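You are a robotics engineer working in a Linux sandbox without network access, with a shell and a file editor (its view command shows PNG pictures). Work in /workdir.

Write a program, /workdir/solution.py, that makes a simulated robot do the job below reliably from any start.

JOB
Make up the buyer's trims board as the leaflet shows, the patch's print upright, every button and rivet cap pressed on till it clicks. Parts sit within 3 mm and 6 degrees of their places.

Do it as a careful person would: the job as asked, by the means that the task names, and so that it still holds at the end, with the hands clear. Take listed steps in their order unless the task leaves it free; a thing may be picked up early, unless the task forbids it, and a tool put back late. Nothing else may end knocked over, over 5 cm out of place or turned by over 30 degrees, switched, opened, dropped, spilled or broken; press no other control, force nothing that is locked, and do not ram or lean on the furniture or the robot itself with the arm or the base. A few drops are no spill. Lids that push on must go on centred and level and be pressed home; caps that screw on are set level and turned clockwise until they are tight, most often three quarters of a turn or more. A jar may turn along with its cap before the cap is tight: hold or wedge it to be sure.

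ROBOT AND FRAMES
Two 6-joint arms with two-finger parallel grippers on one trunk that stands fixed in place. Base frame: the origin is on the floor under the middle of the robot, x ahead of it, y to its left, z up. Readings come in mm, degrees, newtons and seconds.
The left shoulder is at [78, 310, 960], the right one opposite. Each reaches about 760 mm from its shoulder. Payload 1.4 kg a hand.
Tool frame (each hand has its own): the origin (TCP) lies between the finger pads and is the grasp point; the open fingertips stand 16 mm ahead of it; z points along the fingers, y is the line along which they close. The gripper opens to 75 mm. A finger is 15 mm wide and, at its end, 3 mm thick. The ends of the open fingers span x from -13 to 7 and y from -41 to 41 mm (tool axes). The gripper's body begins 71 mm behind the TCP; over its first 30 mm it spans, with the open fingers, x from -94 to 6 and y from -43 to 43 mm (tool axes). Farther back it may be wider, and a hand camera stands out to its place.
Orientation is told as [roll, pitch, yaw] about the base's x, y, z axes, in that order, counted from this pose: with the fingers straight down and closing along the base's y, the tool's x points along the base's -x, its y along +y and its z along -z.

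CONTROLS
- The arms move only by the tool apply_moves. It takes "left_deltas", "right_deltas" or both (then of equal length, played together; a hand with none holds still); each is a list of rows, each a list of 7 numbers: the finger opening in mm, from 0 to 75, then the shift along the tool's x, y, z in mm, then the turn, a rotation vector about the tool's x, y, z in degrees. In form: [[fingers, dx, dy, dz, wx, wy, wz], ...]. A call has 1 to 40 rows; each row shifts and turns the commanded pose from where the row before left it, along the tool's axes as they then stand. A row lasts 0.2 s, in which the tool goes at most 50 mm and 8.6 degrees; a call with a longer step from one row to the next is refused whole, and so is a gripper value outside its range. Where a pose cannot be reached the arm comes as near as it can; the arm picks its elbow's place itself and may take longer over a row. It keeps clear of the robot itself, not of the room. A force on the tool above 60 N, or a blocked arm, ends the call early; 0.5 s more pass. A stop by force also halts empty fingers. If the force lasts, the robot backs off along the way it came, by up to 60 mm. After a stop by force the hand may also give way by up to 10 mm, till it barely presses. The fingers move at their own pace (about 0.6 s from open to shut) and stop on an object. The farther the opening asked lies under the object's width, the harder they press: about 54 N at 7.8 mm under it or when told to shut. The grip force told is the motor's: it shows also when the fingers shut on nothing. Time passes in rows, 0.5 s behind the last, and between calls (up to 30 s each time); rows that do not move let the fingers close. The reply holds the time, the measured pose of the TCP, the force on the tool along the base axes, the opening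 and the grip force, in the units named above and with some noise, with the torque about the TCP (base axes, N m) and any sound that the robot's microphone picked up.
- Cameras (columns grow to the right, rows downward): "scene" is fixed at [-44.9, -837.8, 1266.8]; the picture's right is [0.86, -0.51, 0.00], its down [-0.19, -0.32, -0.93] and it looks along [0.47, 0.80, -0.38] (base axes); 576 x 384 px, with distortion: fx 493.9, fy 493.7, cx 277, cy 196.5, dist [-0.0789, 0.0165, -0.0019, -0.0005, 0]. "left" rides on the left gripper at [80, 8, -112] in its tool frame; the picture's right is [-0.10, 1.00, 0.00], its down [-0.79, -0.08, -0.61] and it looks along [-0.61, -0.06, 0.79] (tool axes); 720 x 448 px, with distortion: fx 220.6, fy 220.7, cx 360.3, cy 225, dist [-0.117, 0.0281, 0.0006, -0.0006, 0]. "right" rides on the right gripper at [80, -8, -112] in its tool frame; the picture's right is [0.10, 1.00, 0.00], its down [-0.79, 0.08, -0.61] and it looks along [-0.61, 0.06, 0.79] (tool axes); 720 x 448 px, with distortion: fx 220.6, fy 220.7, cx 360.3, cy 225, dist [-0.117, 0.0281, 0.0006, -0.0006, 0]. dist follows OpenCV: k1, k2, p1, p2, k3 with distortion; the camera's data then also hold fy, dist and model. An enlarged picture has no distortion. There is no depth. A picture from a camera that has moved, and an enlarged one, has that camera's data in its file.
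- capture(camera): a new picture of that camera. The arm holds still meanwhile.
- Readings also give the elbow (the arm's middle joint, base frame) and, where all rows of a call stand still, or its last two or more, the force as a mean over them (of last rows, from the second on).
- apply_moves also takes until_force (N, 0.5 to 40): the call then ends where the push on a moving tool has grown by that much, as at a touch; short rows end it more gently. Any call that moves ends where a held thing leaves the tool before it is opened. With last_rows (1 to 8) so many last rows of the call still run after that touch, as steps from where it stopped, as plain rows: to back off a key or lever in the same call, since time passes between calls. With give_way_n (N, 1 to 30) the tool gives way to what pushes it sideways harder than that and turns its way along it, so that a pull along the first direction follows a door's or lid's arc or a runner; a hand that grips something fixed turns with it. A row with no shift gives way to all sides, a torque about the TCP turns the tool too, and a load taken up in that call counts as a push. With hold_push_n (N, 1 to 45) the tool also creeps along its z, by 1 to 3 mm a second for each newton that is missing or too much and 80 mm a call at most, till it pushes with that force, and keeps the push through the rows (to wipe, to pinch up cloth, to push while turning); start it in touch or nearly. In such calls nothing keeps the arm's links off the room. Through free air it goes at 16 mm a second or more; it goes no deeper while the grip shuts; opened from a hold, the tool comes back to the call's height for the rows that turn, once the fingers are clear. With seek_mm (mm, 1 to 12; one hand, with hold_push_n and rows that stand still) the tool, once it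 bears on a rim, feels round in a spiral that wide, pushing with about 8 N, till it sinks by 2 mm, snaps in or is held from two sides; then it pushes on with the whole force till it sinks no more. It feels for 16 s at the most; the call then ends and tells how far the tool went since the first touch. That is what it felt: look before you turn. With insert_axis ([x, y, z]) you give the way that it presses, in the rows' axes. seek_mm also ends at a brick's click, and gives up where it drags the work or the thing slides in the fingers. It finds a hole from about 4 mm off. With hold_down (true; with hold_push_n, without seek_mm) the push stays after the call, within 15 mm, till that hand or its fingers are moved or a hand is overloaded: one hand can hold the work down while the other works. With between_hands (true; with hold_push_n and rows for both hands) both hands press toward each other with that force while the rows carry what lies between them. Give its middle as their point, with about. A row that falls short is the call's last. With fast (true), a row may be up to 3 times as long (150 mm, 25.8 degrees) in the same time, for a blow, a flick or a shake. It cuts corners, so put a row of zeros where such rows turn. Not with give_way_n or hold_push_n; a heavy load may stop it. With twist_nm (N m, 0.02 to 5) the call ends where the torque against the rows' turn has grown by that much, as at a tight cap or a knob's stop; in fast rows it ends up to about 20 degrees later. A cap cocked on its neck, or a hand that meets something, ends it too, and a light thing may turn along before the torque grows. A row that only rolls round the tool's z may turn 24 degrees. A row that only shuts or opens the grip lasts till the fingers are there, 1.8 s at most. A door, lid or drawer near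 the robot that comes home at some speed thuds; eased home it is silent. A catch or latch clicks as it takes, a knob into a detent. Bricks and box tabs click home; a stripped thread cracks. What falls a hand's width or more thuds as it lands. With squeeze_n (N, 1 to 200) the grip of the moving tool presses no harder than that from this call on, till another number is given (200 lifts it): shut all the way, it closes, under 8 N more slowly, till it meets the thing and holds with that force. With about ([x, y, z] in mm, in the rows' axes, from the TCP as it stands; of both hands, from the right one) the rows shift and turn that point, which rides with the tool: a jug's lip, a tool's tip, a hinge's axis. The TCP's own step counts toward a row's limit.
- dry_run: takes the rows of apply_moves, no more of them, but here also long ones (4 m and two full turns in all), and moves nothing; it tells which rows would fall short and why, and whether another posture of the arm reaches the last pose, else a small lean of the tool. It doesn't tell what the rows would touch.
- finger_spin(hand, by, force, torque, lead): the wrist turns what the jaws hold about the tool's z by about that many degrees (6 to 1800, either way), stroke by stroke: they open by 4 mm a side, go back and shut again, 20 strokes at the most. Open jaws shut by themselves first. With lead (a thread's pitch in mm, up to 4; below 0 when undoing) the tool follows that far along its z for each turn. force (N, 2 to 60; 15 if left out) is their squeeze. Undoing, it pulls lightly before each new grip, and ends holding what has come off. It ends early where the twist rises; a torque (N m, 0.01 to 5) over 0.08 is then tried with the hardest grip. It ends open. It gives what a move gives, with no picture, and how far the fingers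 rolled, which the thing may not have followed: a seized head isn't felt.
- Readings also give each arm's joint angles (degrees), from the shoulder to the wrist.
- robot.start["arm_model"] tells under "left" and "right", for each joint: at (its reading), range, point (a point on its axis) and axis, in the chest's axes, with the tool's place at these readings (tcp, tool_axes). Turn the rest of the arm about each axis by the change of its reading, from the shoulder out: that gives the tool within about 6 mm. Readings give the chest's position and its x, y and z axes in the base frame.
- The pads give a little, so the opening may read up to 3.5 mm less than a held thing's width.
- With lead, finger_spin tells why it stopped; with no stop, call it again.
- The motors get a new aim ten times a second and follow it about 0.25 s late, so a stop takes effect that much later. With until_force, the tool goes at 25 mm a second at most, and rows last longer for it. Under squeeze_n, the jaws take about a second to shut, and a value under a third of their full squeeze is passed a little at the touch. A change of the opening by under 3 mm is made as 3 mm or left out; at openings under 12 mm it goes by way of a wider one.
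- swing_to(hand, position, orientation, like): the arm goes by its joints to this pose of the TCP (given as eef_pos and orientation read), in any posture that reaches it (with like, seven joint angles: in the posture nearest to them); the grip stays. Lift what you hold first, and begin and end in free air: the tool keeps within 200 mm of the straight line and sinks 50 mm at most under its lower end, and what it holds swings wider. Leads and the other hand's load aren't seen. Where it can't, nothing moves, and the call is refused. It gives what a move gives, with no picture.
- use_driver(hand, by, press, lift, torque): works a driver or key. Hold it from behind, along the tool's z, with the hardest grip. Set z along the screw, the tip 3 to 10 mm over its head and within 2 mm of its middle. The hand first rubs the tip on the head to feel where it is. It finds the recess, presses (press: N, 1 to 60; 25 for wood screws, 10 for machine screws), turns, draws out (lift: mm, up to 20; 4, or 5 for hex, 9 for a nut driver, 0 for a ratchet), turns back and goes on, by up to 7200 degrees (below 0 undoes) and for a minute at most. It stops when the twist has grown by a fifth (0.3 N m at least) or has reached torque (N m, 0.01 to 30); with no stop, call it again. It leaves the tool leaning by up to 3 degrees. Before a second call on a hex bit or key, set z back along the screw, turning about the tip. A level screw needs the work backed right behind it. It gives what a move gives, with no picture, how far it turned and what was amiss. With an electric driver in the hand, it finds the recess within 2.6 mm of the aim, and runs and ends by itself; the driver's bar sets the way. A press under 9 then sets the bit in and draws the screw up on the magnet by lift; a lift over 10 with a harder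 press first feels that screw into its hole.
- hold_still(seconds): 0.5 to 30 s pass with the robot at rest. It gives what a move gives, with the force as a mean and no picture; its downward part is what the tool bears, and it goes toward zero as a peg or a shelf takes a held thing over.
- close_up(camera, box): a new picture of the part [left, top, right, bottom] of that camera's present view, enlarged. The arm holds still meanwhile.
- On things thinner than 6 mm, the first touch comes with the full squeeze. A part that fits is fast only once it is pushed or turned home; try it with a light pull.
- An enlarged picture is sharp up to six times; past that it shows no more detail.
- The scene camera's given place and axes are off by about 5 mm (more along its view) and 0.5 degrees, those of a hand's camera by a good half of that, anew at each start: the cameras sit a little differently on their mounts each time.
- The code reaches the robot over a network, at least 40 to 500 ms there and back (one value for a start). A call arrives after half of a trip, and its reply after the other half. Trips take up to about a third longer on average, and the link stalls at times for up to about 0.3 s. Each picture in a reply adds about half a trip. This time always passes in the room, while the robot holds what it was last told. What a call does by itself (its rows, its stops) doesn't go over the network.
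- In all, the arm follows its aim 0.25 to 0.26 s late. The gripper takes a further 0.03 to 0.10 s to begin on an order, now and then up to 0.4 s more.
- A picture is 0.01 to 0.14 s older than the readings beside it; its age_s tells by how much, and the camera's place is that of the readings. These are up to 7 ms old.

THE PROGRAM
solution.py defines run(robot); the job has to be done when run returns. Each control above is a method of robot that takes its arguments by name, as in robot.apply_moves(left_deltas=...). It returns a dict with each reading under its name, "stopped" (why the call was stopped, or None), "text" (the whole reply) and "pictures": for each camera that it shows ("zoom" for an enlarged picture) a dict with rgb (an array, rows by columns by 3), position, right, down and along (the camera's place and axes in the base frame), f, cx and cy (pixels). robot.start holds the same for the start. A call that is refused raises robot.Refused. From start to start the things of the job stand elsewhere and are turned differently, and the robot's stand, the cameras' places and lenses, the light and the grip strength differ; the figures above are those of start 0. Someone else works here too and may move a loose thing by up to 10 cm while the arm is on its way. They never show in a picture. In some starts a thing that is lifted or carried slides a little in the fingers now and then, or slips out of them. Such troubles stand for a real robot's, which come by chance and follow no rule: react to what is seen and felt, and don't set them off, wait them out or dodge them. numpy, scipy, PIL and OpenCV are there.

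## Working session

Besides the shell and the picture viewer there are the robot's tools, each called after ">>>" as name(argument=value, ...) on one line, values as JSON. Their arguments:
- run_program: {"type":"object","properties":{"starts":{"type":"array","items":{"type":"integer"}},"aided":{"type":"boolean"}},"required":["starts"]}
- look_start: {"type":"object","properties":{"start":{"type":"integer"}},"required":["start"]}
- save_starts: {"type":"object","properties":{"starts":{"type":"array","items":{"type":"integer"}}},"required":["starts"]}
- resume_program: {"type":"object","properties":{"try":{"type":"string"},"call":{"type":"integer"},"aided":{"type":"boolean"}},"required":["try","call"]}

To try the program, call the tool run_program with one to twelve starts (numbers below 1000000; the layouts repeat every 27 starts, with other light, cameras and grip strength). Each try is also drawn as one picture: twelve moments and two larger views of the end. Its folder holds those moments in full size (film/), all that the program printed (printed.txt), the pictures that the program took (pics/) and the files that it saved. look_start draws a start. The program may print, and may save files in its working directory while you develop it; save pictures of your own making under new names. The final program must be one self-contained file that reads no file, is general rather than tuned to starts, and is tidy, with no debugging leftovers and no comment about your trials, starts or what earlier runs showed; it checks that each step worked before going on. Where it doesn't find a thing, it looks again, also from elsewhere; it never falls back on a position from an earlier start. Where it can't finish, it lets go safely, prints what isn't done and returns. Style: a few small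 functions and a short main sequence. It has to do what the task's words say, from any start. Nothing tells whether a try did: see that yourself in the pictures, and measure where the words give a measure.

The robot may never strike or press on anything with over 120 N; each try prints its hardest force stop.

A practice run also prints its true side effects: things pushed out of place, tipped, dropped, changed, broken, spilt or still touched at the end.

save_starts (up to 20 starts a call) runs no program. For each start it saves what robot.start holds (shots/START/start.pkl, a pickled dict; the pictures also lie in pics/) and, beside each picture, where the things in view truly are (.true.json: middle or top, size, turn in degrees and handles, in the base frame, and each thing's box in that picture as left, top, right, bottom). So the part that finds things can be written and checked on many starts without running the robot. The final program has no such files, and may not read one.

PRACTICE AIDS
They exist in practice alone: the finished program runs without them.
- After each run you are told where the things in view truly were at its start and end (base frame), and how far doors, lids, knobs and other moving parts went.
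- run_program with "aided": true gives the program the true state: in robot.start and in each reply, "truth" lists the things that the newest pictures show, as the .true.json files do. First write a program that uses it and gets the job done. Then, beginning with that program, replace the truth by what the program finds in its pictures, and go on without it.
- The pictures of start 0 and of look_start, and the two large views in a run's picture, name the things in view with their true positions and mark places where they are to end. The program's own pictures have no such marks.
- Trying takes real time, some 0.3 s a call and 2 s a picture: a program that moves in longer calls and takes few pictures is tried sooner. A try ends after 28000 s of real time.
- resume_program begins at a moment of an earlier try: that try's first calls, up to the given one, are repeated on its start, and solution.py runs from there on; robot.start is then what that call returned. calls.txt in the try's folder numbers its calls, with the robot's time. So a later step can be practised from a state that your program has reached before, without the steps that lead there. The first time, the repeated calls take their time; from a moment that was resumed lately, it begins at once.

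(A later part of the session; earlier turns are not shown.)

>>> run_program(starts=[3,7,14,23])

```text
start 3: the program crashed; ended at 21 s after 32 calls; force stops 0; side effects: none; picture: runs/028_start3/film.png
truly, at the start (base frame, mm): trims board middle [590.0, -61.0, 750.0], turned -93.0 degrees; button fly sample middle [549.0, 328.0, 750.0], turned -85.0 degrees; zip sample middle [555.0, 263.0, 752.0], turned -85.0 degrees; waistband patch middle [613.0, 184.0, 750.0], turned -85.0 degrees; pocket sample middle [521.0, 176.0, 750.0], turned -85.0 degrees; sample spool middle [549.0, -286.0, 758.0], turned -93.0 degrees; sample spool middle [540.0, -436.0, 758.0], turned -93.0 degrees; fly button middle [433.0, -380.0, 753.0], turned -93.0 degrees; fly button middle [439.0, -280.0, 753.0], turned -93.0 degrees; fly button middle [430.0, -430.0, 753.0], turned -93.0 degrees; fly button middle [436.0, -330.0, 753.0], turned -93.0 degrees; rivet cap middle [494.0, -283.0, 752.0], turned -93.0 degrees; rivet cap middle [491.0, -333.0, 752.0], turned -93.0 degrees; rivet cap middle [488.0, -383.0, 752.0], turned -93.0 degrees; rivet cap middle [485.0, -433.0, 752.0], turned -93.0 degrees; rivet cap middle [546.0, -336.0, 752.0], turned -93.0 degrees
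truly, at the end (base frame, mm): trims board middle [590.0, -61.0, 750.0], turned -93.0 degrees; button fly sample middle [549.0, 328.0, 750.0], turned -85.0 degrees; zip sample middle [555.0, 263.0, 752.0], turned -85.0 degrees; waistband patch middle [613.0, 184.0, 750.0], turned -85.0 degrees; pocket sample middle [521.0, 176.0, 750.0], turned -85.0 degrees; sample spool middle [549.0, -286.0, 758.0], turned -93.0 degrees; sample spool middle [540.0, -436.0, 758.0], turned -93.0 degrees; fly button middle [433.0, -380.0, 753.0], turned -93.0 degrees; fly button middle [439.0, -280.0, 753.0], turned -93.0 degrees; fly button middle [430.0, -430.0, 753.0], turned -93.0 degrees; fly button middle [436.0, -330.0, 753.0], turned -93.0 degrees; rivet cap middle [494.0, -283.0, 752.0], turned -93.0 degrees; rivet cap middle [491.0, -333.0, 752.0], turned -93.0 degrees; rivet cap middle [488.0, -383.0, 752.0], turned -93.0 degrees; rivet cap middle [485.0, -433.0, 752.0], turned -93.0 degrees; rivet cap middle [546.0, -336.0, 752.0], turned -93.0 degrees
Traceback (most recent call last):
  File "solution.py", line 1114, in run
    try: _run(_Robot(robot))
         ~~~~^^^^^^^^^^^^^^^
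  File "solution.py", line 1073, in run
    bench.survey()
    ~~~~~~~~~~~~^^
  File "solution.py", line 811, in survey
    self.places[BOARD] = self.seek(BOARD, ahead, 320, 90)
                         ~~~~~~~~~^^^^^^^^^^^^^^^^^^^^^^^
  File "solution.py", line 793, in seek
    return locate(arm, shape, guess, reach, twist)
  File "solution.py", line 608, in locate
    frame, quality = fit([view], shape, frame, min(reach, shape.width / 4, 12), slack)
                     ~~~^^^^^^^^^^^^^^^^^^^^^^^^^^^^^^^^^^^^^^^^^^^^^^^^^^^^^^^^^^^^^^
  File "solution.py", line 1092, in fit
    _dump("fit", views=[dict(png=cv2.imencode('.jpg', v.raw, [1, 97, cv2.IMWRITE_JPEG_SAMPLING_FACTOR, cv2.IMWRITE_JPEG_SAMPLING_FACTOR_444])[1], f=v.focal, c=v.middle, camera=v.camera, free=cv2.imencode('.png', np.uint8(v.free))[1]) for v in views],
    ~~~~~^^^^^^^^^^^^^^^^^^^^^^^^^^^^^^^^^^^^^^^^^^^^^^^^^^^^^^^^^^^^^^^^^^^^^^^^^^^^^^^^^^^^^^^^^^^^^^^^^^^^^^^^^^^^^^^^^^^^^^^^^^^^^^^^^^^^^^^^^^^^^^^^^^^^^^^^^^^^^^^^^^^^^^^^^^^^^^^^^^^^^^^^^^^^^^^^^^^^^^^^^^^^^^^^^^^^^^^^^^^^^^^^^^^^^^^^^^^^^^^^^
TypeError: _dump() got multiple values for argument 'name'

start 7: the program crashed; ended at 19 s after 32 calls; force stops 0; side effects: none; picture: runs/028_start7/film.png
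truly, at the start (base frame, mm): trims board middle [531.0, 94.0, 753.0], turned -95.0 degrees; button fly sample middle [561.0, 466.0, 753.0], turned -84.0 degrees; zip sample middle [568.0, 402.0, 755.0], turned -84.0 degrees; waistband patch middle [629.0, 324.0, 753.0], turned -84.0 degrees; pocket sample middle [535.0, 314.0, 753.0], turned -84.0 degrees; sample spool middle [586.0, -131.0, 761.0], turned -115.0 degrees; sample spool middle [523.0, -267.0, 761.0], turned -115.0 degrees; fly button middle [444.0, -175.0, 756.0], turned -115.0 degrees; fly button middle [486.0, -85.0, 756.0], turned -115.0 degrees; fly button middle [423.0, -221.0, 756.0], turned -115.0 degrees; fly button middle [465.0, -130.0, 756.0], turned -115.0 degrees; rivet board middle [509.0, -178.0, 744.0], turned -115.0 degrees
truly, at the end (base frame, mm): trims board middle [531.0, 94.0, 753.0], turned -95.0 degrees; button fly sample middle [561.0, 466.0, 753.0], turned -84.0 degrees; zip sample middle [568.0, 402.0, 755.0], turned -84.0 degrees; waistband patch middle [629.0, 324.0, 753.0], turned -84.0 degrees; pocket sample middle [535.0, 314.0, 753.0], turned -84.0 degrees; sample spool middle [586.0, -131.0, 761.0], turned -115.0 degrees; sample spool middle [523.0, -267.0, 761.0], turned -115.0 degrees; fly button middle [444.0, -175.0, 756.0], turned -115.0 degrees; fly button middle [486.0, -85.0, 756.0], turned -115.0 degrees; fly button middle [423.0, -221.0, 756.0], turned -115.0 degrees; fly button middle [465.0, -130.0, 756.0], turned -115.0 degrees; rivet cap middle [536.0, -108.0, 755.0], turned -115.0 degrees; rivet cap middle [515.0, -153.0, 755.0], turned -115.0 degrees; rivet cap middle [494.0, -199.0, 755.0], turned -115.0 degrees; rivet cap middle [473.0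, -244.0, 755.0], turned -115.0 degrees; rivet cap middle [565.0, -176.0, 755.0], turned -115.0 degrees
Traceback (most recent call last):
  File "solution.py", line 1114, in run
    try: _run(_Robot(robot))
         ~~~~^^^^^^^^^^^^^^^
  File "solution.py", line 1073, in run
    bench.survey()
    ~~~~~~~~~~~~^^
  File "solution.py", line 811, in survey
    self.places[BOARD] = self.seek(BOARD, ahead, 320, 90)
                         ~~~~~~~~~^^^^^^^^^^^^^^^^^^^^^^^
  File "solution.py", line 793, in seek
    return locate(arm, shape, guess, reach, twist)
  File "solution.py", line 608, in locate
    frame, quality = fit([view], shape, frame, min(reach, shape.width / 4, 12), slack)
                     ~~~^^^^^^^^^^^^^^^^^^^^^^^^^^^^^^^^^^^^^^^^^^^^^^^^^^^^^^^^^^^^^^
  File "solution.py", line 1092, in fit
    _dump("fit", views=[dict(png=cv2.imencode('.jpg', v.raw, [1, 97, cv2.IMWRITE_JPEG_SAMPLING_FACTOR, cv2.IMWRITE_JPEG_SAMPLING_FACTOR_444])[1], f=v.focal, c=v.middle, camera=v.camera, free=cv2.imencode('.png', np.uint8(v.free))[1]) for v in views],
    ~~~~~^^^^^^^^^^^^^^^^^^^^^^^^^^^^^^^^^^^^^^^^^^^^^^^^^^^^^^^^^^^^^^^^^^^^^^^^^^^^^^^^^^^^^^^^^^^^^^^^^^^^^^^^^^^^^^^^^^^^^^^^^^^^^^^^^^^^^^^^^^^^^^^^^^^^^^^^^^^^^^^^^^^^^^^^^^^^^^^^^^^^^^^^^^^^^^^^^^^^^^^^^^^^^^^^^^^^^^^^^^^^^^^^^^^^^^^^^^^^^^^^^
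TypeError: _dump() got multiple values for argument 'name'

start 14: the program crashed; ended at 24 s after 32 calls; force stops 0; side effects: none; picture: runs/028_start14/film.png
truly, at the start (base frame, mm): trims board middle [543.0, -37.0, 767.0], turned 89.0 degrees; button fly sample middle [646.0, 337.0, 767.0], turned -103.0 degrees; zip sample middle [631.0, 274.0, 769.0], turned -103.0 degrees; waistband patch middle [663.0, 180.0, 767.0], turned -103.0 degrees; pocket sample middle [570.0, 202.0, 767.0], turned -103.0 degrees; sample spool middle [541.0, -233.0, 775.0], turned -75.0 degrees; sample spool middle [580.0, -377.0, 775.0], turned -75.0 degrees; fly button middle [461.0, -358.0, 770.0], turned -75.0 degrees; fly button middle [435.0, -261.0, 770.0], turned -75.0 degrees; fly button middle [474.0, -406.0, 770.0], turned -75.0 degrees; fly button middle [448.0, -310.0, 770.0], turned -75.0 degrees; rivet board middle [512.0, -318.0, 758.0], turned -75.0 degrees
truly, at the end (base frame, mm): trims board middle [543.0, -37.0, 767.0], turned 89.0 degrees; button fly sample middle [646.0, 337.0, 767.0], turned -103.0 degrees; zip sample middle [631.0, 274.0, 769.0], turned -103.0 degrees; waistband patch middle [663.0, 180.0, 767.0], turned -103.0 degrees; pocket sample middle [570.0, 202.0, 767.0], turned -103.0 degrees; sample spool middle [541.0, -233.0, 775.0], turned -75.0 degrees; sample spool middle [580.0, -377.0, 775.0], turned -75.0 degrees; fly button middle [461.0, -358.0, 770.0], turned -75.0 degrees; fly button middle [435.0, -261.0, 770.0], turned -75.0 degrees; fly button middle [474.0, -406.0, 770.0], turned -75.0 degrees; fly button middle [448.0, -310.0, 770.0], turned -75.0 degrees; rivet cap middle [488.0, -247.0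, 769.0], turned -75.0 degrees; rivet cap middle [501.0, -295.0, 769.0], turned -75.0 degrees; rivet board middle [512.0, -318.0, 758.0], turned -75.0 degrees; sample rest middle [627.0, 254.0, 756.0], turned -103.0 degrees
Traceback (most recent call last):
  File "solution.py", line 1114, in run
    try: _run(_Robot(robot))
         ~~~~^^^^^^^^^^^^^^^
  File "solution.py", line 1073, in run
    bench.survey()
    ~~~~~~~~~~~~^^
  File "solution.py", line 811, in survey
    self.places[BOARD] = self.seek(BOARD, ahead, 320, 90)
                         ~~~~~~~~~^^^^^^^^^^^^^^^^^^^^^^^
  File "solution.py", line 793, in seek
    return locate(arm, shape, guess, reach, twist)
  File "solution.py", line 608, in locate
    frame, quality = fit([view], shape, frame, min(reach, shape.width / 4, 12), slack)
                     ~~~^^^^^^^^^^^^^^^^^^^^^^^^^^^^^^^^^^^^^^^^^^^^^^^^^^^^^^^^^^^^^^
  File "solution.py", line 1092, in fit
    _dump("fit", views=[dict(png=cv2.imencode('.jpg', v.raw, [1, 97, cv2.IMWRITE_JPEG_SAMPLING_FACTOR, cv2.IMWRITE_JPEG_SAMPLING_FACTOR_444])[1], f=v.focal, c=v.middle, camera=v.camera, free=cv2.imencode('.png', np.uint8(v.free))[1]) for v in views],
    ~~~~~^^^^^^^^^^^^^^^^^^^^^^^^^^^^^^^^^^^^^^^^^^^^^^^^^^^^^^^^^^^^^^^^^^^^^^^^^^^^^^^^^^^^^^^^^^^^^^^^^^^^^^^^^^^^^^^^^^^^^^^^^^^^^^^^^^^^^^^^^^^^^^^^^^^^^^^^^^^^^^^^^^^^^^^^^^^^^^^^^^^^^^^^^^^^^^^^^^^^^^^^^^^^^^^^^^^^^^^^^^^^^^^^^^^^^^^^^^^^^^^^^
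TypeError: _dump() got multiple values for argument 'name'

start 23: the program crashed; ended at 20 s after 32 calls; force stops 0; side effects: none; picture: runs/028_start23/film.png
truly, at the start (base frame, mm): trims board middle [544.0, 129.0, 754.0], turned -95.0 degrees; button fly sample middle [530.0, 506.0, 754.0], turned -92.0 degrees; zip sample middle [528.0, 441.0, 756.0], turned -92.0 degrees; waistband patch middle [577.0, 356.0, 754.0], turned -92.0 degrees; pocket sample middle [482.0, 359.0, 754.0], turned -92.0 degrees; sample spool middle [602.0, -80.0, 762.0], turned -103.0 degrees; sample spool middle [567.0, -226.0, 762.0], turned -103.0 degrees; fly button middle [472.0, -152.0, 758.0], turned -103.0 degrees; fly button middle [495.0, -55.0, 758.0], turned -103.0 degrees; fly button middle [460.0, -201.0, 758.0], turned -103.0 degrees; fly button middle [484.0, -103.0, 758.0], turned -103.0 degrees; rivet cap middle [549.0, -67.0, 757.0], turned -103.0 degrees; rivet cap middle [537.0, -116.0, 757.0], turned -103.0 degrees; rivet cap middle [526.0, -165.0, 757.0], turned -103.0 degrees; rivet cap middle [514.0, -213.0, 757.0], turned -103.0 degrees; rivet cap middle [591.0, -129.0, 757.0], turned -103.0 degrees
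truly, at the end (base frame, mm): trims board middle [544.0, 129.0, 754.0], turned -95.0 degrees; button fly sample middle [530.0, 506.0, 754.0], turned -92.0 degrees; zip sample middle [528.0, 441.0, 756.0], turned -92.0 degrees; waistband patch middle [577.0, 356.0, 754.0], turned -92.0 degrees; pocket sample middle [482.0, 359.0, 754.0], turned -92.0 degrees; sample spool middle [602.0, -80.0, 762.0], turned -103.0 degrees; sample spool middle [567.0, -226.0, 762.0], turned -103.0 degrees; fly button middle [472.0, -152.0, 758.0], turned -103.0 degrees; fly button middle [495.0, -55.0, 758.0], turned -103.0 degrees; fly button middle [460.0, -201.0, 758.0], turned -103.0 degrees; fly button middle [484.0, -103.0, 758.0], turned -103.0 degrees; rivet cap middle [549.0, -67.0, 757.0], turned -103.0 degrees; rivet cap middle [537.0, -116.0, 757.0], turned -103.0 degrees; rivet cap middle [526.0, -165.0, 757.0], turned -103.0 degrees; rivet cap middle [514.0, -213.0, 757.0], turned -103.0 degrees; rivet cap middle [591.0, -129.0, 757.0], turned -103.0 degrees
Traceback (most recent call last):
  File "solution.py", line 1114, in run
    try: _run(_Robot(robot))
         ~~~~^^^^^^^^^^^^^^^
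  File "solution.py", line 1073, in run
    bench.survey()
    ~~~~~~~~~~~~^^
  File "solution.py", line 811, in survey
    self.places[BOARD] = self.seek(BOARD, ahead, 320, 90)
                         ~~~~~~~~~^^^^^^^^^^^^^^^^^^^^^^^
  File "solution.py", line 793, in seek
    return locate(arm, shape, guess, reach, twist)
  File "solution.py", line 608, in locate
    frame, quality = fit([view], shape, frame, min(reach, shape.width / 4, 12), slack)
                     ~~~^^^^^^^^^^^^^^^^^^^^^^^^^^^^^^^^^^^^^^^^^^^^^^^^^^^^^^^^^^^^^^
  File "solution.py", line 1092, in fit
    _dump("fit", views=[dict(png=cv2.imencode('.jpg', v.raw, [1, 97, cv2.IMWRITE_JPEG_SAMPLING_FACTOR, cv2.IMWRITE_JPEG_SAMPLING_FACTOR_444])[1], f=v.focal, c=v.middle, camera=v.camera, free=cv2.imencode('.png', np.uint8(v.free))[1]) for v in views],
    ~~~~~^^^^^^^^^^^^^^^^^^^^^^^^^^^^^^^^^^^^^^^^^^^^^^^^^^^^^^^^^^^^^^^^^^^^^^^^^^^^^^^^^^^^^^^^^^^^^^^^^^^^^^^^^^^^^^^^^^^^^^^^^^^^^^^^^^^^^^^^^^^^^^^^^^^^^^^^^^^^^^^^^^^^^^^^^^^^^^^^^^^^^^^^^^^^^^^^^^^^^^^^^^^^^^^^^^^^^^^^^^^^^^^^^^^^^^^^^^^^^^^^^
TypeError: _dump() got multiple values for argument 'name'
```

```bash
cd /workdir; for d in $(ls -d runs/* | tail -4); do echo $d; cat $d/log.txt | tr -s ' ' | sed 's/array//g' | cut -c1-200; done
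```

```text
runs/028_start14
[1/32] TIME 19 {'swing_to': 6, 'n_swing_to': 9, 'apply_moves': 4, 'n_apply_moves': 9, 'close_up': 8, 'n_close_up': 14}
runs/028_start23
[1/32] TIME 17 {'swing_to': 5, 'n_swing_to': 9, 'apply_moves': 4, 'n_apply_moves': 9, 'close_up': 7, 'n_close_up': 14}
runs/028_start3
[1/32] TIME 18 {'swing_to': 5, 'n_swing_to': 9, 'apply_moves': 4, 'n_apply_moves': 9, 'close_up': 8, 'n_close_up': 14}
runs/028_start7
[1/32] TIME 16 {'swing_to': 5, 'n_swing_to': 9, 'apply_moves': 3, 'n_apply_moves': 9, 'close_up': 7, 'n_close_up': 14}
```

```bash
cd /workdir && cat mk.sh dbg.py mainS.py && wc -l src/*
```

```text
cat src/[a-f]_*.py $1 dbg.py > solution.py


import pickle as _pk, time as _tm, collections as _co
np.set_printoptions(precision=2, suppress=True, linewidth=250)
_log = open("log.txt", "w")
_n = [0, 0]
def say(*a): print(f"[{_n[0]}/{_n[1]}]", *a, file=_log, flush=True)
def _dump(name, **k): _pk.dump(k, open(f"{name}{_n[0]:04d}.pkl", "wb"))
_fit = fit
def fit(views, shape, frame, reach, *a, **k):
    T, q = _fit(views, shape, frame, reach, *a, **k)
    _n[0] += 1
    _dump("fit", views=[dict(png=cv2.imencode('.jpg', v.raw, [1, 97, cv2.IMWRITE_JPEG_SAMPLING_FACTOR, cv2.IMWRITE_JPEG_SAMPLING_FACTOR_444])[1], f=v.focal, c=v.middle, camera=v.camera, free=cv2.imencode('.png', np.uint8(v.free))[1]) for v in views],
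          name=shape.name, held=shape is POCKET.when_held, T0=frame, T=T, q=q, reach=reach, a=a)
    return T, q
_vi = View.__init__
def _init(self, picture, camera):
    _vi(self, picture, camera); self.raw = picture["rgb"]
View.__init__ = _init
_KNOWN = ("time_s", "_eef_pos", "_orientation", "_contact_force", "_mean force", "_ft_torque", "_grip_width", "_grip_force", "_joint angles", "_elbow", "joints allow", "chest", "stops so far")
_T = _co.Counter()
class _Robot:
    def __init__(self, r): self.r, self.start, self.Refused = r, r.start, r.Refused
    def __getattr__(self, name):
        def call(**k):
            t = _tm.time(); _n[1] += 1
            reply = getattr(self.r, name)(**k); _T[name] += _tm.time() - t; _T['n_' + name] += 1
            odd = [x for x in reply.get("text", "").split("\n") if x.strip() and not any(k in x.split(":")[0] for k in _KNOWN)]
            if odd and (name == "apply_moves" or "heard" in reply["text"] or reply.get("stopped")): say("TEXT", name, " | ".join(odd)[:300])
            return reply
        return call
_run = run
def run(robot):
    t = _tm.time()
    try: _run(_Robot(robot))
    finally: say("TIME", round(_tm.time() - t), {k: round(v) for k, v in _T.items()})

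def run(robot):
    bench = Bench(robot)
    for arm in bench.arms:
        bench.engage(arm).calibrate()
    bench.survey()
    for stand in STANDS:
        bench.draw_near(stand)
    say('work', bench.work_left(bench.places))
    for stand in STANDS[::-1]:
        if length(bench.slid[stand]) > 20:
            bench.slide(stand, -bench.slid[stand])
   88 src/a_geom.py
  108 src/b_shapes.py
  189 src/c_vision.py
  187 src/d_arm.py
  152 src/e_handle.py
  343 src/f_job.py
 1067 total
```

```bash
cd /workdir && cat src/a_geom.py src/b_shapes.py src/c_vision.py
```

```text
"""Makes up the trims board: samples over the pins, then buttons, spools and rivet caps.

The arms read their poses only roughly, so every fine move is measured in the hand's own
camera: outlines of known shape are fitted to the picture, both of what the hand holds and
of where it is to go. Poses are 4 x 4 matrices; lengths are in mm and angles in degrees.
"""
import copy
import functools
import itertools

import cv2
import numpy as np
from scipy.spatial.transform import Rotation

UP = np.array([0.0, 0.0, 1.0])


class Trouble(Exception):
    """A step did not work."""


# ---------------------------------------------------------------- geometry

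def turn(vector):
    return Rotation.from_rotvec(np.radians(vector)).as_matrix()


def turn_of(matrix):
    return np.degrees(Rotation.from_matrix(matrix[:3, :3]).as_rotvec())


def pose(place=(0, 0, 0), yaw=0.0, axes=None):
    result = np.eye(4)
    result[:3, :3] = turn(UP * yaw) if axes is None else axes
    result[:3, 3] = place
    return result


def inverse(frame):
    return np.linalg.inv(frame)


def carry(frame, points):
    return np.asarray(points, float) @ frame[:3, :3].T + frame[:3, 3]


def shifted(frame, by):
    return pose(by) @ frame


def part_of(step, share):
    return pose(step[:3, 3] * share, axes=turn(turn_of(step) * share))


def yaw_of(frame):
    return np.degrees(np.arctan2(-frame[0, 1], frame[1, 1]))


def slope_of(frame):
    return np.degrees(np.arccos(np.clip(frame[2, 2], -1, 1)))


def levelled(frame):
    return pose(frame[:3, 3], yaw_of(frame))


def length(vector):
    return np.linalg.norm(vector, axis=-1)


def unit(vector):
    return vector / np.maximum(length(vector), 1e-9)[..., None]


def rectangle(width, height, x=0.0, y=0.0):
    return np.array([(-1, -1), (1, -1), (1, 1), (-1, 1)]) * (width / 2, height / 2) + (x, y)


def circle(radius, count, x=0.0, y=0.0):
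    angles = np.linspace(0, 2 * np.pi, count, endpoint=False)
    return np.c_[np.cos(angles), np.sin(angles)] * radius + (x, y)


def at_height(points, z):
    points = np.asarray(points, float)
    return np.concatenate([points, np.full(points.shape[:-1] + (1,), float(z))], -1)


# ---------------------------------------------------------------- what the things look like

def tone(rgb):
    """Brightness and two hue coordinates, which shade and shadow change little."""
    rgb = np.asarray(rgb, np.float32) + 10
    total = rgb.sum(-1)
    red, green, blue = np.moveaxis(rgb, -1, 0)
    return np.stack([np.log(total), (red - green) / total, (green - blue) / total], -1)


def likeness(tones, reference, spread):
    return 1 / (1 + (((tones - reference) / spread) ** 2).sum(-1) ** 2)


class Shape:
    """An outline of one main colour; the origin lies in its bottom face."""

    def __init__(self, name, outline, height, colour, spread):
        self.name, self.outline, self.height = name, np.asarray(outline, float), height
        self.tone, self.spread = tone(colour), np.array(spread, np.float32)
        self.radius = length(self.outline).max()
        self.width = np.ptp(self.outline, axis=0).min()
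        self.shut_to, self.when_held = 0.0, self


class Slab(Shape):
    """A flat thing. Insets are outlines of other colours on its top; marks tell its ends apart."""
    round, squeeze, grip_point = False, 25, UP * 2

    def __init__(self, name, outline, height, colour, spread, insets=(), marks=()):
        super().__init__(name, outline, height, colour, spread)
        self.marks, self.level = np.array(marks, float), height
        self.cloud = np.vstack([at_height(outline, 0), at_height(outline, height)])
        edges = []
        for polygon in [self.outline] + [inset[::-1] for inset in insets]:
            outer = polygon is self.outline
            for a, b in zip(polygon, np.roll(polygon, -1, 0)):
                count = max(1, int(length(b - a) / (2.5 if outer else 1.5)))
                edges += [(*(a + (b - a) * k / (count + 1)), *unit(b - a), outer) for k in range(1, count + 1)]
        edges = np.array(edges)
        self.points = at_height(edges[:, :2], height)
        self.tangents = at_height(edges[:, 2:4], 0)
        self.outer = edges[:, 4] > 0

    def contour(self, eye):
        """The edges seen from eye: points, the feet of side faces under them, and tangents."""
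        side_seen = ((eye - self.points) * np.cross(self.tangents, UP)).sum(1) > 0
        return self.points, self.points - np.outer(side_seen & self.outer, UP * self.height), self.tangents


class Turned(Shape):
    """A round thing, given by (radius, height) pairs of its profile, of which the first two are its side."""
    round, squeeze, holes, grip_yaws = True, 45, np.zeros((1, 3)), (0,)

    def __init__(self, name, profile, grip_height, colour, spread):
        radius, height = np.max(profile, axis=0)
        super().__init__(name, circle(radius, 24), height, colour, spread)
        self.cloud = np.vstack([at_height(circle(r, 90), z) for r, z in profile])
        self.level, self.grip_point = profile[1][1], UP * grip_height

    def contour(self, eye):
        sight = unit(UP * self.level - eye)
        across = unit(np.cross(sight, [0.01, 0.02, 1]))
        rays = self.cloud - eye
        flat = rays @ np.c_[across, np.cross(across, sight)] / (rays @ sight)[:, None]
        hull = cv2.convexHull(np.float32(flat), returnPoints=False).ravel()
        hull = np.r_[hull, hull[0]]
        way = np.r_[0, np.cumsum(length(np.diff(flat[hull], axis=0)))]
        stops = np.linspace(0, way[-1], 72, endpoint=False)
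        rim = np.stack([np.interp(stops, way, column) for column in self.cloud[hull].T], 1)
        return rim, rim, unit(np.roll(rim, -1, 0) - np.roll(rim, 1, 0))


def sample(name, outline, colour, spread, holes, marks=()):
    shape = Slab(name, outline, 4, colour, spread, [circle(3.72, 12, x, y) for x, y in holes], marks)
    shape.holes = at_height(holes, 0)
    shape.grip_yaws = (90, -90) if np.ptp(shape.outline[:, 0]) == shape.width else (0, 180)
    return shape


def bowed(shape, width):
    """The edges of a limp sample that stay straight when the fingers pinch it to this width."""
    result, straight = copy.copy(shape), shape.outer & (abs(shape.tangents[:, 1]) > 0.1)
    result.points, result.tangents, result.outer = (edges[straight] for edges in (shape.points, shape.tangents, shape.outer))
    result.points[:, 0] = result.points[:, 0].clip(-width / 2, width / 2)
    return result


SWATCHES = [(-64, 60), (-64, 24), (-64, -12), (-64, -48), (70, -6), (70, -54)]
BOARD = Slab("trims board", rectangle(242, 176), 0, (175, 167, 142), (0.45, 0.035, 0.05),
             [rectangle(11.23, 17.23, x, y) for x, y in SWATCHES], SWATCHES)
REST = Slab("sample rest", rectangle(225, 190), 9, (130, 105, 75), (1.0, 0.045, 0.07))
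TRAY = Slab("rivet board", rectangle(200, 180), 9, (130, 105, 75), (1.0, 0.045, 0.07))
FLY = sample("fly", rectangle(40, 150), (60, 76, 104), (0.8, 0.06, 0.08), [(0, 54), (0, 18), (0, -18), (0, -54)])
ZIP = sample("zip", rectangle(28, 150), (28, 30, 42), (0.6, 0.06, 0.09), [(0, 67), (0, -67)],
             [(x, y) for x in (-4.5, 4.5) for y in (46, 50, 54)])
PATCH = sample("patch", rectangle(75, 50), (145, 98, 58), (0.9, 0.05, 0.06), [(-28.5, 0), (28.5, 0)],
               [(side * x, y) for side in (-1, 1) for x in range(11, 18) for y in (2.5, 3.5, 4.5)])
POCKET = sample("pocket", [(0, -42), (28, -27), (28, 27), (-28, 27), (-28, -27)], (98, 120, 150),
                (0.7, 0.05, 0.07), [(-19, 18), (19, 18)])
POCKET.shut_to, POCKET.when_held = 53.0, bowed(POCKET, 53.0)
BUTTON_PROFILE = [(9.5, 6.6), (9.5, 10.1), (8.7, 10.9), (5, 0)]
GOLD = Turned("gold button", BUTTON_PROFILE, 8.3, (170, 140, 35), (0.9, 0.08, 0.12))
SILVER = Turned("silver button", BUTTON_PROFILE, 8.3, (155, 160, 160), (0.9, 0.04, 0.05))
BLACK = Turned("black button", BUTTON_PROFILE, 8.3, (45, 47, 50), (0.9, 0.05, 0.06))
RED = Turned("red button", BUTTON_PROFILE, 8.3, (165, 45, 40), (0.9, 0.2, 0.08))
CAP = Turned("rivet cap", [(6, 0), (6, 5.7), (5.3, 6.5), (4, 7), (2.4, 8.2)], 5.3, (165, 90, 45), (1.1, 0.12, 0.08))
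SPOOL = Turned("spool", [(13.5, 32.9), (13.5, 36)], 28, (215, 220, 215), (0.6, 0.035, 0.04))


# ---------------------------------------------------------------- seeing

class View:
    """An enlarged picture and the pose of the camera that took it."""

    def __init__(self, picture, camera):
        self.rgb = cv2.GaussianBlur(np.float32(picture["rgb"]), (0, 0), 0.7)
        self.focal, self.middle = picture["f"], np.array([picture["cx"], picture["cy"]])
        self.camera = camera
        self.free = np.ones(self.rgb.shape[:2], np.float32)

    def project(self, points):
        local = carry(inverse(self.camera), points)
        return self.focal * local[..., :2] / np.maximum(local[..., 2:], 1) + self.middle

    def colours(self, pixels):
        return cv2.remap(self.rgb, np.float32(pixels), None, cv2.INTER_LINEAR, borderMode=cv2.BORDER_REPLICATE)

    def shows(self, pixels):
        return cv2.remap(self.free, np.float32(pixels), None, cv2.INTER_NEAREST) > 0

    def hide(self, points):
        """Leaves out what lies behind the hull of these points."""
        cv2.fillConvexPoly(self.free, cv2.convexHull(np.int32(self.project(points).clip(-9000, 9000))), 0)


def edge_field(tones, shown, blur):
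    """Strength and direction of the edges in a top view, as two channels of doubled angle."""
    scaled = cv2.GaussianBlur(tones / np.float32([0.25, 0.04, 0.05]), (0, 0), 0.6)
    dy, dx = np.gradient(scaled, axis=(0, 1))
    xx, yy, xy = (dx * dx).sum(-1), (dy * dy).sum(-1), (dx * dy).sum(-1)
    weight = cv2.erode(np.float32(shown), np.ones((3, 3))) / (xx + yy + 0.12)
    return [cv2.GaussianBlur(part * weight, (0, 0), blur) * blur for part in (xx - yy, 2 * xy)]


def search(view, shape, guess, reach, twist, count=1):
    """Level poses near the guess where edges and colour suit the shape, the best first."""
    cell = np.clip(shape.width / 16, 0.8, 4)
    band = min(shape.width / 4, 14) / cell
    eye = view.camera[:3, 3] - guess[:3, 3]
    slant = np.outer(shape.level - shape.cloud[:, 2], eye[:2] / max(eye[2] - shape.level, 40))
    half = int((shape.radius + length(slant).max()) / cell + band + 2)
    steps = np.arange(-int(reach / cell) - half, int(reach / cell) + half + 1) * cell
    grid = np.stack(np.meshgrid(steps, steps), -1)
    pixels = view.project(at_height(grid, shape.level) + guess[:3, 3])
    tones, shown = tone(view.colours(pixels)), view.shows(pixels)
    like = np.float32(np.where(shown, likeness(tones, shape.tone, shape.spread * 1.6), 0.5))
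    field = edge_field(tones, shown, band / 3)
    stride = np.degrees(band * cell / shape.radius) * 0.7
    turns = 0 if shape.round else int(twist / stride)
    best, best_yaw = np.zeros(like.shape), np.zeros(like.shape)
    for yaw in yaw_of(guess) + np.arange(-turns, turns + 1) * stride:
        inside = np.zeros((2 * half + 1,) * 2, np.uint8)
        corners = ((shape.cloud @ turn(UP * yaw).T)[:, :2] + slant) / cell + half
        cv2.fillConvexPoly(inside, cv2.convexHull(np.int32(corners * 16)), 1, shift=4)
        inner, outer = ((side > 0) & (cv2.distanceTransform(side, cv2.DIST_L2, 3) <= band)
                        for side in (inside, 1 - inside))
        within, around = (cv2.filter2D(like, -1, np.float32(side / side.sum())) for side in (inner, outer))
        dy, dx = np.gradient(cv2.GaussianBlur(np.float32(inside), (0, 0), 0.8))
        edges = sum(cv2.filter2D(part, -1, kernel / (dx * dx + dy * dy).sum())
                    for part, kernel in zip(field, (dx * dx - dy * dy, 2 * dx * dy)))
        score = within * (edges + within - around)
        best_yaw[score > best] = yaw
        best = np.maximum(best, score)
    best[length(grid) > reach] = 0
    found = []
    while len(found) < count and best.max() > 0.1:
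        peak = np.unravel_index(best.argmax(), best.shape)
        found.append(pose(guess[:3, 3] + at_height(grid[peak], 0), best_yaw[peak]))
        best[length(grid - grid[peak]) < shape.width * 0.8] = 0
    return found


def steepness(lines, step):
    return length(np.gradient(lines, axis=1)) / min(step, 1.5)


def slab_edges(shape, upper, lower, seen, step, band):
    """Scores the places along the lines where the slab's own colour ends, and their sharpness."""
    own = np.median(tone(upper[seen, :band]), axis=(0, 1)) if seen.any() else shape.tone
    before = np.float32([[1] * band + [0] * (band + 1)]) / band
    within = cv2.filter2D(likeness(tone(upper), own, shape.spread), -1, before)
    beyond = cv2.filter2D(likeness(tone(lower), own, shape.spread), -1, before[:, ::-1])
    sharp = sum(np.log1p((steepness(lines, step) / (2 + 0.04 * lines.mean(-1))) ** 2) for lines in (upper, lower))
    return (within - beyond) / 2 + np.tanh(sharp / 4) * (within - beyond / 2), sharp


def glossy_edges(lines, step):
    """Scores crisp steps whatever their colours, and passes over the soft rims of highlights."""
    sharp = steepness(lines, step)
    crisp = sharp / (0.7 + cv2.GaussianBlur(sharp, (0, 1), 5 / step))
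    return np.tanh((crisp - 0.8).clip(0)), sharp


def common_shift(score, normals, offsets, span):
    """The one shift of the whole contour that scores best, as its part along each normal."""
    steps = offsets[abs(offsets) <= span]
    shifts = np.stack(np.meshgrid(steps, steps), -1).reshape(-1, 2)
    parts = shifts[length(shifts) <= span] @ normals.T
    columns = np.int32((parts - offsets[0]) / (offsets[1] - offsets[0]) + 0.5)
    return parts[score[np.arange(len(score)), columns].sum(1).argmax()]


def find_edges(view, shape, frame, reach):
    """For each contour point in sight: the point, the edge nearest to it, its normal, and if one is there."""
    points, feet, tangents = shape.contour(carry(inverse(frame), view.camera[:3, 3]))
    pixels = view.project(carry(frame, points))
    along = unit(view.project(carry(frame, points + 0.1 * tangents)) - pixels)
    normals = np.c_[-along[:, 1], along[:, 0]]
    side = ((view.project(carry(frame, feet)) - pixels) * normals).sum(1)
    scale = view.focal / length(frame[:3, 3] - view.camera[:3, 3])
    span = max(reach * scale, 2.0)
    step = max(0.5, span / (40 if shape.round else 16))
    band = int(max(0.6 * span, 1.1 * scale, 2.0) / step)
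    half = int(span / step) + band
    offsets = np.arange(-half, half + 1) * step
    upper = pixels[:, None] + offsets[:, None] * normals[:, None]
    lower = upper + (side[:, None] * normals)[:, None]
    shown = view.shows(upper) & view.shows(lower)
    seen = shown[:, abs(offsets) <= max(2.0, step)].all(1)
    if shape.round:
        score, sharp = glossy_edges(view.colours(lower), step)
        remoteness = (offsets - common_shift(score * shown, normals, offsets, span)[:, None]) / 2.5
    else:
        score, sharp = slab_edges(shape, view.colours(upper), view.colours(lower), seen, step, band)
        remoteness = offsets / span
    rows = np.arange(len(points))
    rough = ((score + 0.02) * np.exp(-0.5 * remoteness ** 2) * (abs(offsets) <= span)).argmax(1)
    peak = (sharp * (abs(offsets - offsets[rough, None]) <= 1.5)).argmax(1).clip(2, len(offsets) - 3)
    around = peak[:, None] + np.arange(-2, 3)
    weights = sharp[rows[:, None], around]
    weights = weights - 0.9 * weights.min(1, keepdims=True) + 1e-6
    offset = (offsets[around] * weights).sum(1) / weights.sum(1)
    there = (score[rows, rough] > 0.2) & shown[rows, peak]
    return points[seen], (pixels + offset[:, None] * normals)[seen], normals[seen], there[seen]


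def fit(views, shape, frame, reach, slack=(30, 30, 30, 5, 5, 20)):
    """Fits the contour to the views. Slack tells how far, in mm and degrees, the pose may be off.

    Returns the pose and the share of the contour in sight that lies on an edge.
    """
    first = frame
    for span in np.geomspace(max(reach, 1.0), 0.7, 3 + int(2 * np.log2(max(reach, 1.0)))):
        edges = [find_edges(view, shape, frame, span) for view in views]
        for tolerance in span * np.array([1, 0.6, 0.35, 0.25]):
            slopes, misses, weights = [], [], []
            for view, (points, pixels, normals, there) in zip(views, edges):
                points = carry(frame, points)
                expected = view.project(points)
                slope = np.stack([((view.project(points + 0.01 * axis) - expected) * normals).sum(1) * 100
                                  for axis in np.eye(3)], 1)
                miss = ((pixels - expected) * normals).sum(1)
                slopes.append(np.c_[slope, np.cross(points - frame[:3, 3], slope)])
                misses.append(miss)
                weights.append(there / (1 + (miss / np.maximum(tolerance * length(slope), 0.7)) ** 2) ** 2)
            slope, miss, weight = np.vstack(slopes), np.concatenate(misses), np.concatenate(weights)
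            firmness = max(len(weight), 30) / 30 / np.r_[slack[:3], np.radians(slack[3:])] ** 2
            moved = np.r_[frame[:3, 3] - first[:3, 3], np.radians(turn_of(frame @ inverse(first)))]
            change = np.linalg.solve(slope.T @ (slope * weight[:, None]) + np.diag(firmness),
                                     slope.T @ (weight * miss) - firmness * moved)
            frame = pose(frame[:3, 3] + change[:3], axes=turn(np.degrees(change[3:])) @ frame[:3, :3])
    return frame, (weight > 0.15).sum() / max(len(weight), 30)


def right_way_round(view, shape, frame):
    """The pose, or the pose turned by half, whichever puts the shape's marks on other colours."""
    if shape.round or not len(shape.marks):
        return frame
    plain = np.median(view.colours(view.project(carry(frame, shape.points * (0.8, 0.8, 1)))[None]), axis=1)
    pixels = view.project(carry(frame, at_height([shape.marks, -shape.marks], shape.height)))
    shown = view.shows(pixels)
    unlike = (length(view.colours(pixels) - plain) * shown).sum(1) / np.maximum(shown.sum(1), 1)
    return frame if unlike[0] >= unlike[1] else frame @ pose(yaw=180)


def fingertip(view, tip, inside):
    """The direction in which the camera sees the end of the finger that covers the point inside."""
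    (u, v), ahead = np.int32(view.project(inside)), view.project(tip + (1, 0, 0)) - view.project(tip)
    dark = length(view.rgb - np.median(view.rgb[v - 5:v + 6, u - 5:u + 6], axis=(0, 1))) < 30
    labels = cv2.connectedComponents(cv2.morphologyEx(np.uint8(dark), cv2.MORPH_OPEN, np.ones((7, 7))))[1]
    pixels = np.argwhere(labels == labels[v, u])[:, ::-1]
    reach = pixels @ unit(ahead)
    end = pixels[reach > reach.max() - 8].mean(0)
    return view.camera[:3, :3] @ unit(np.r_[end - view.middle, view.focal])
```

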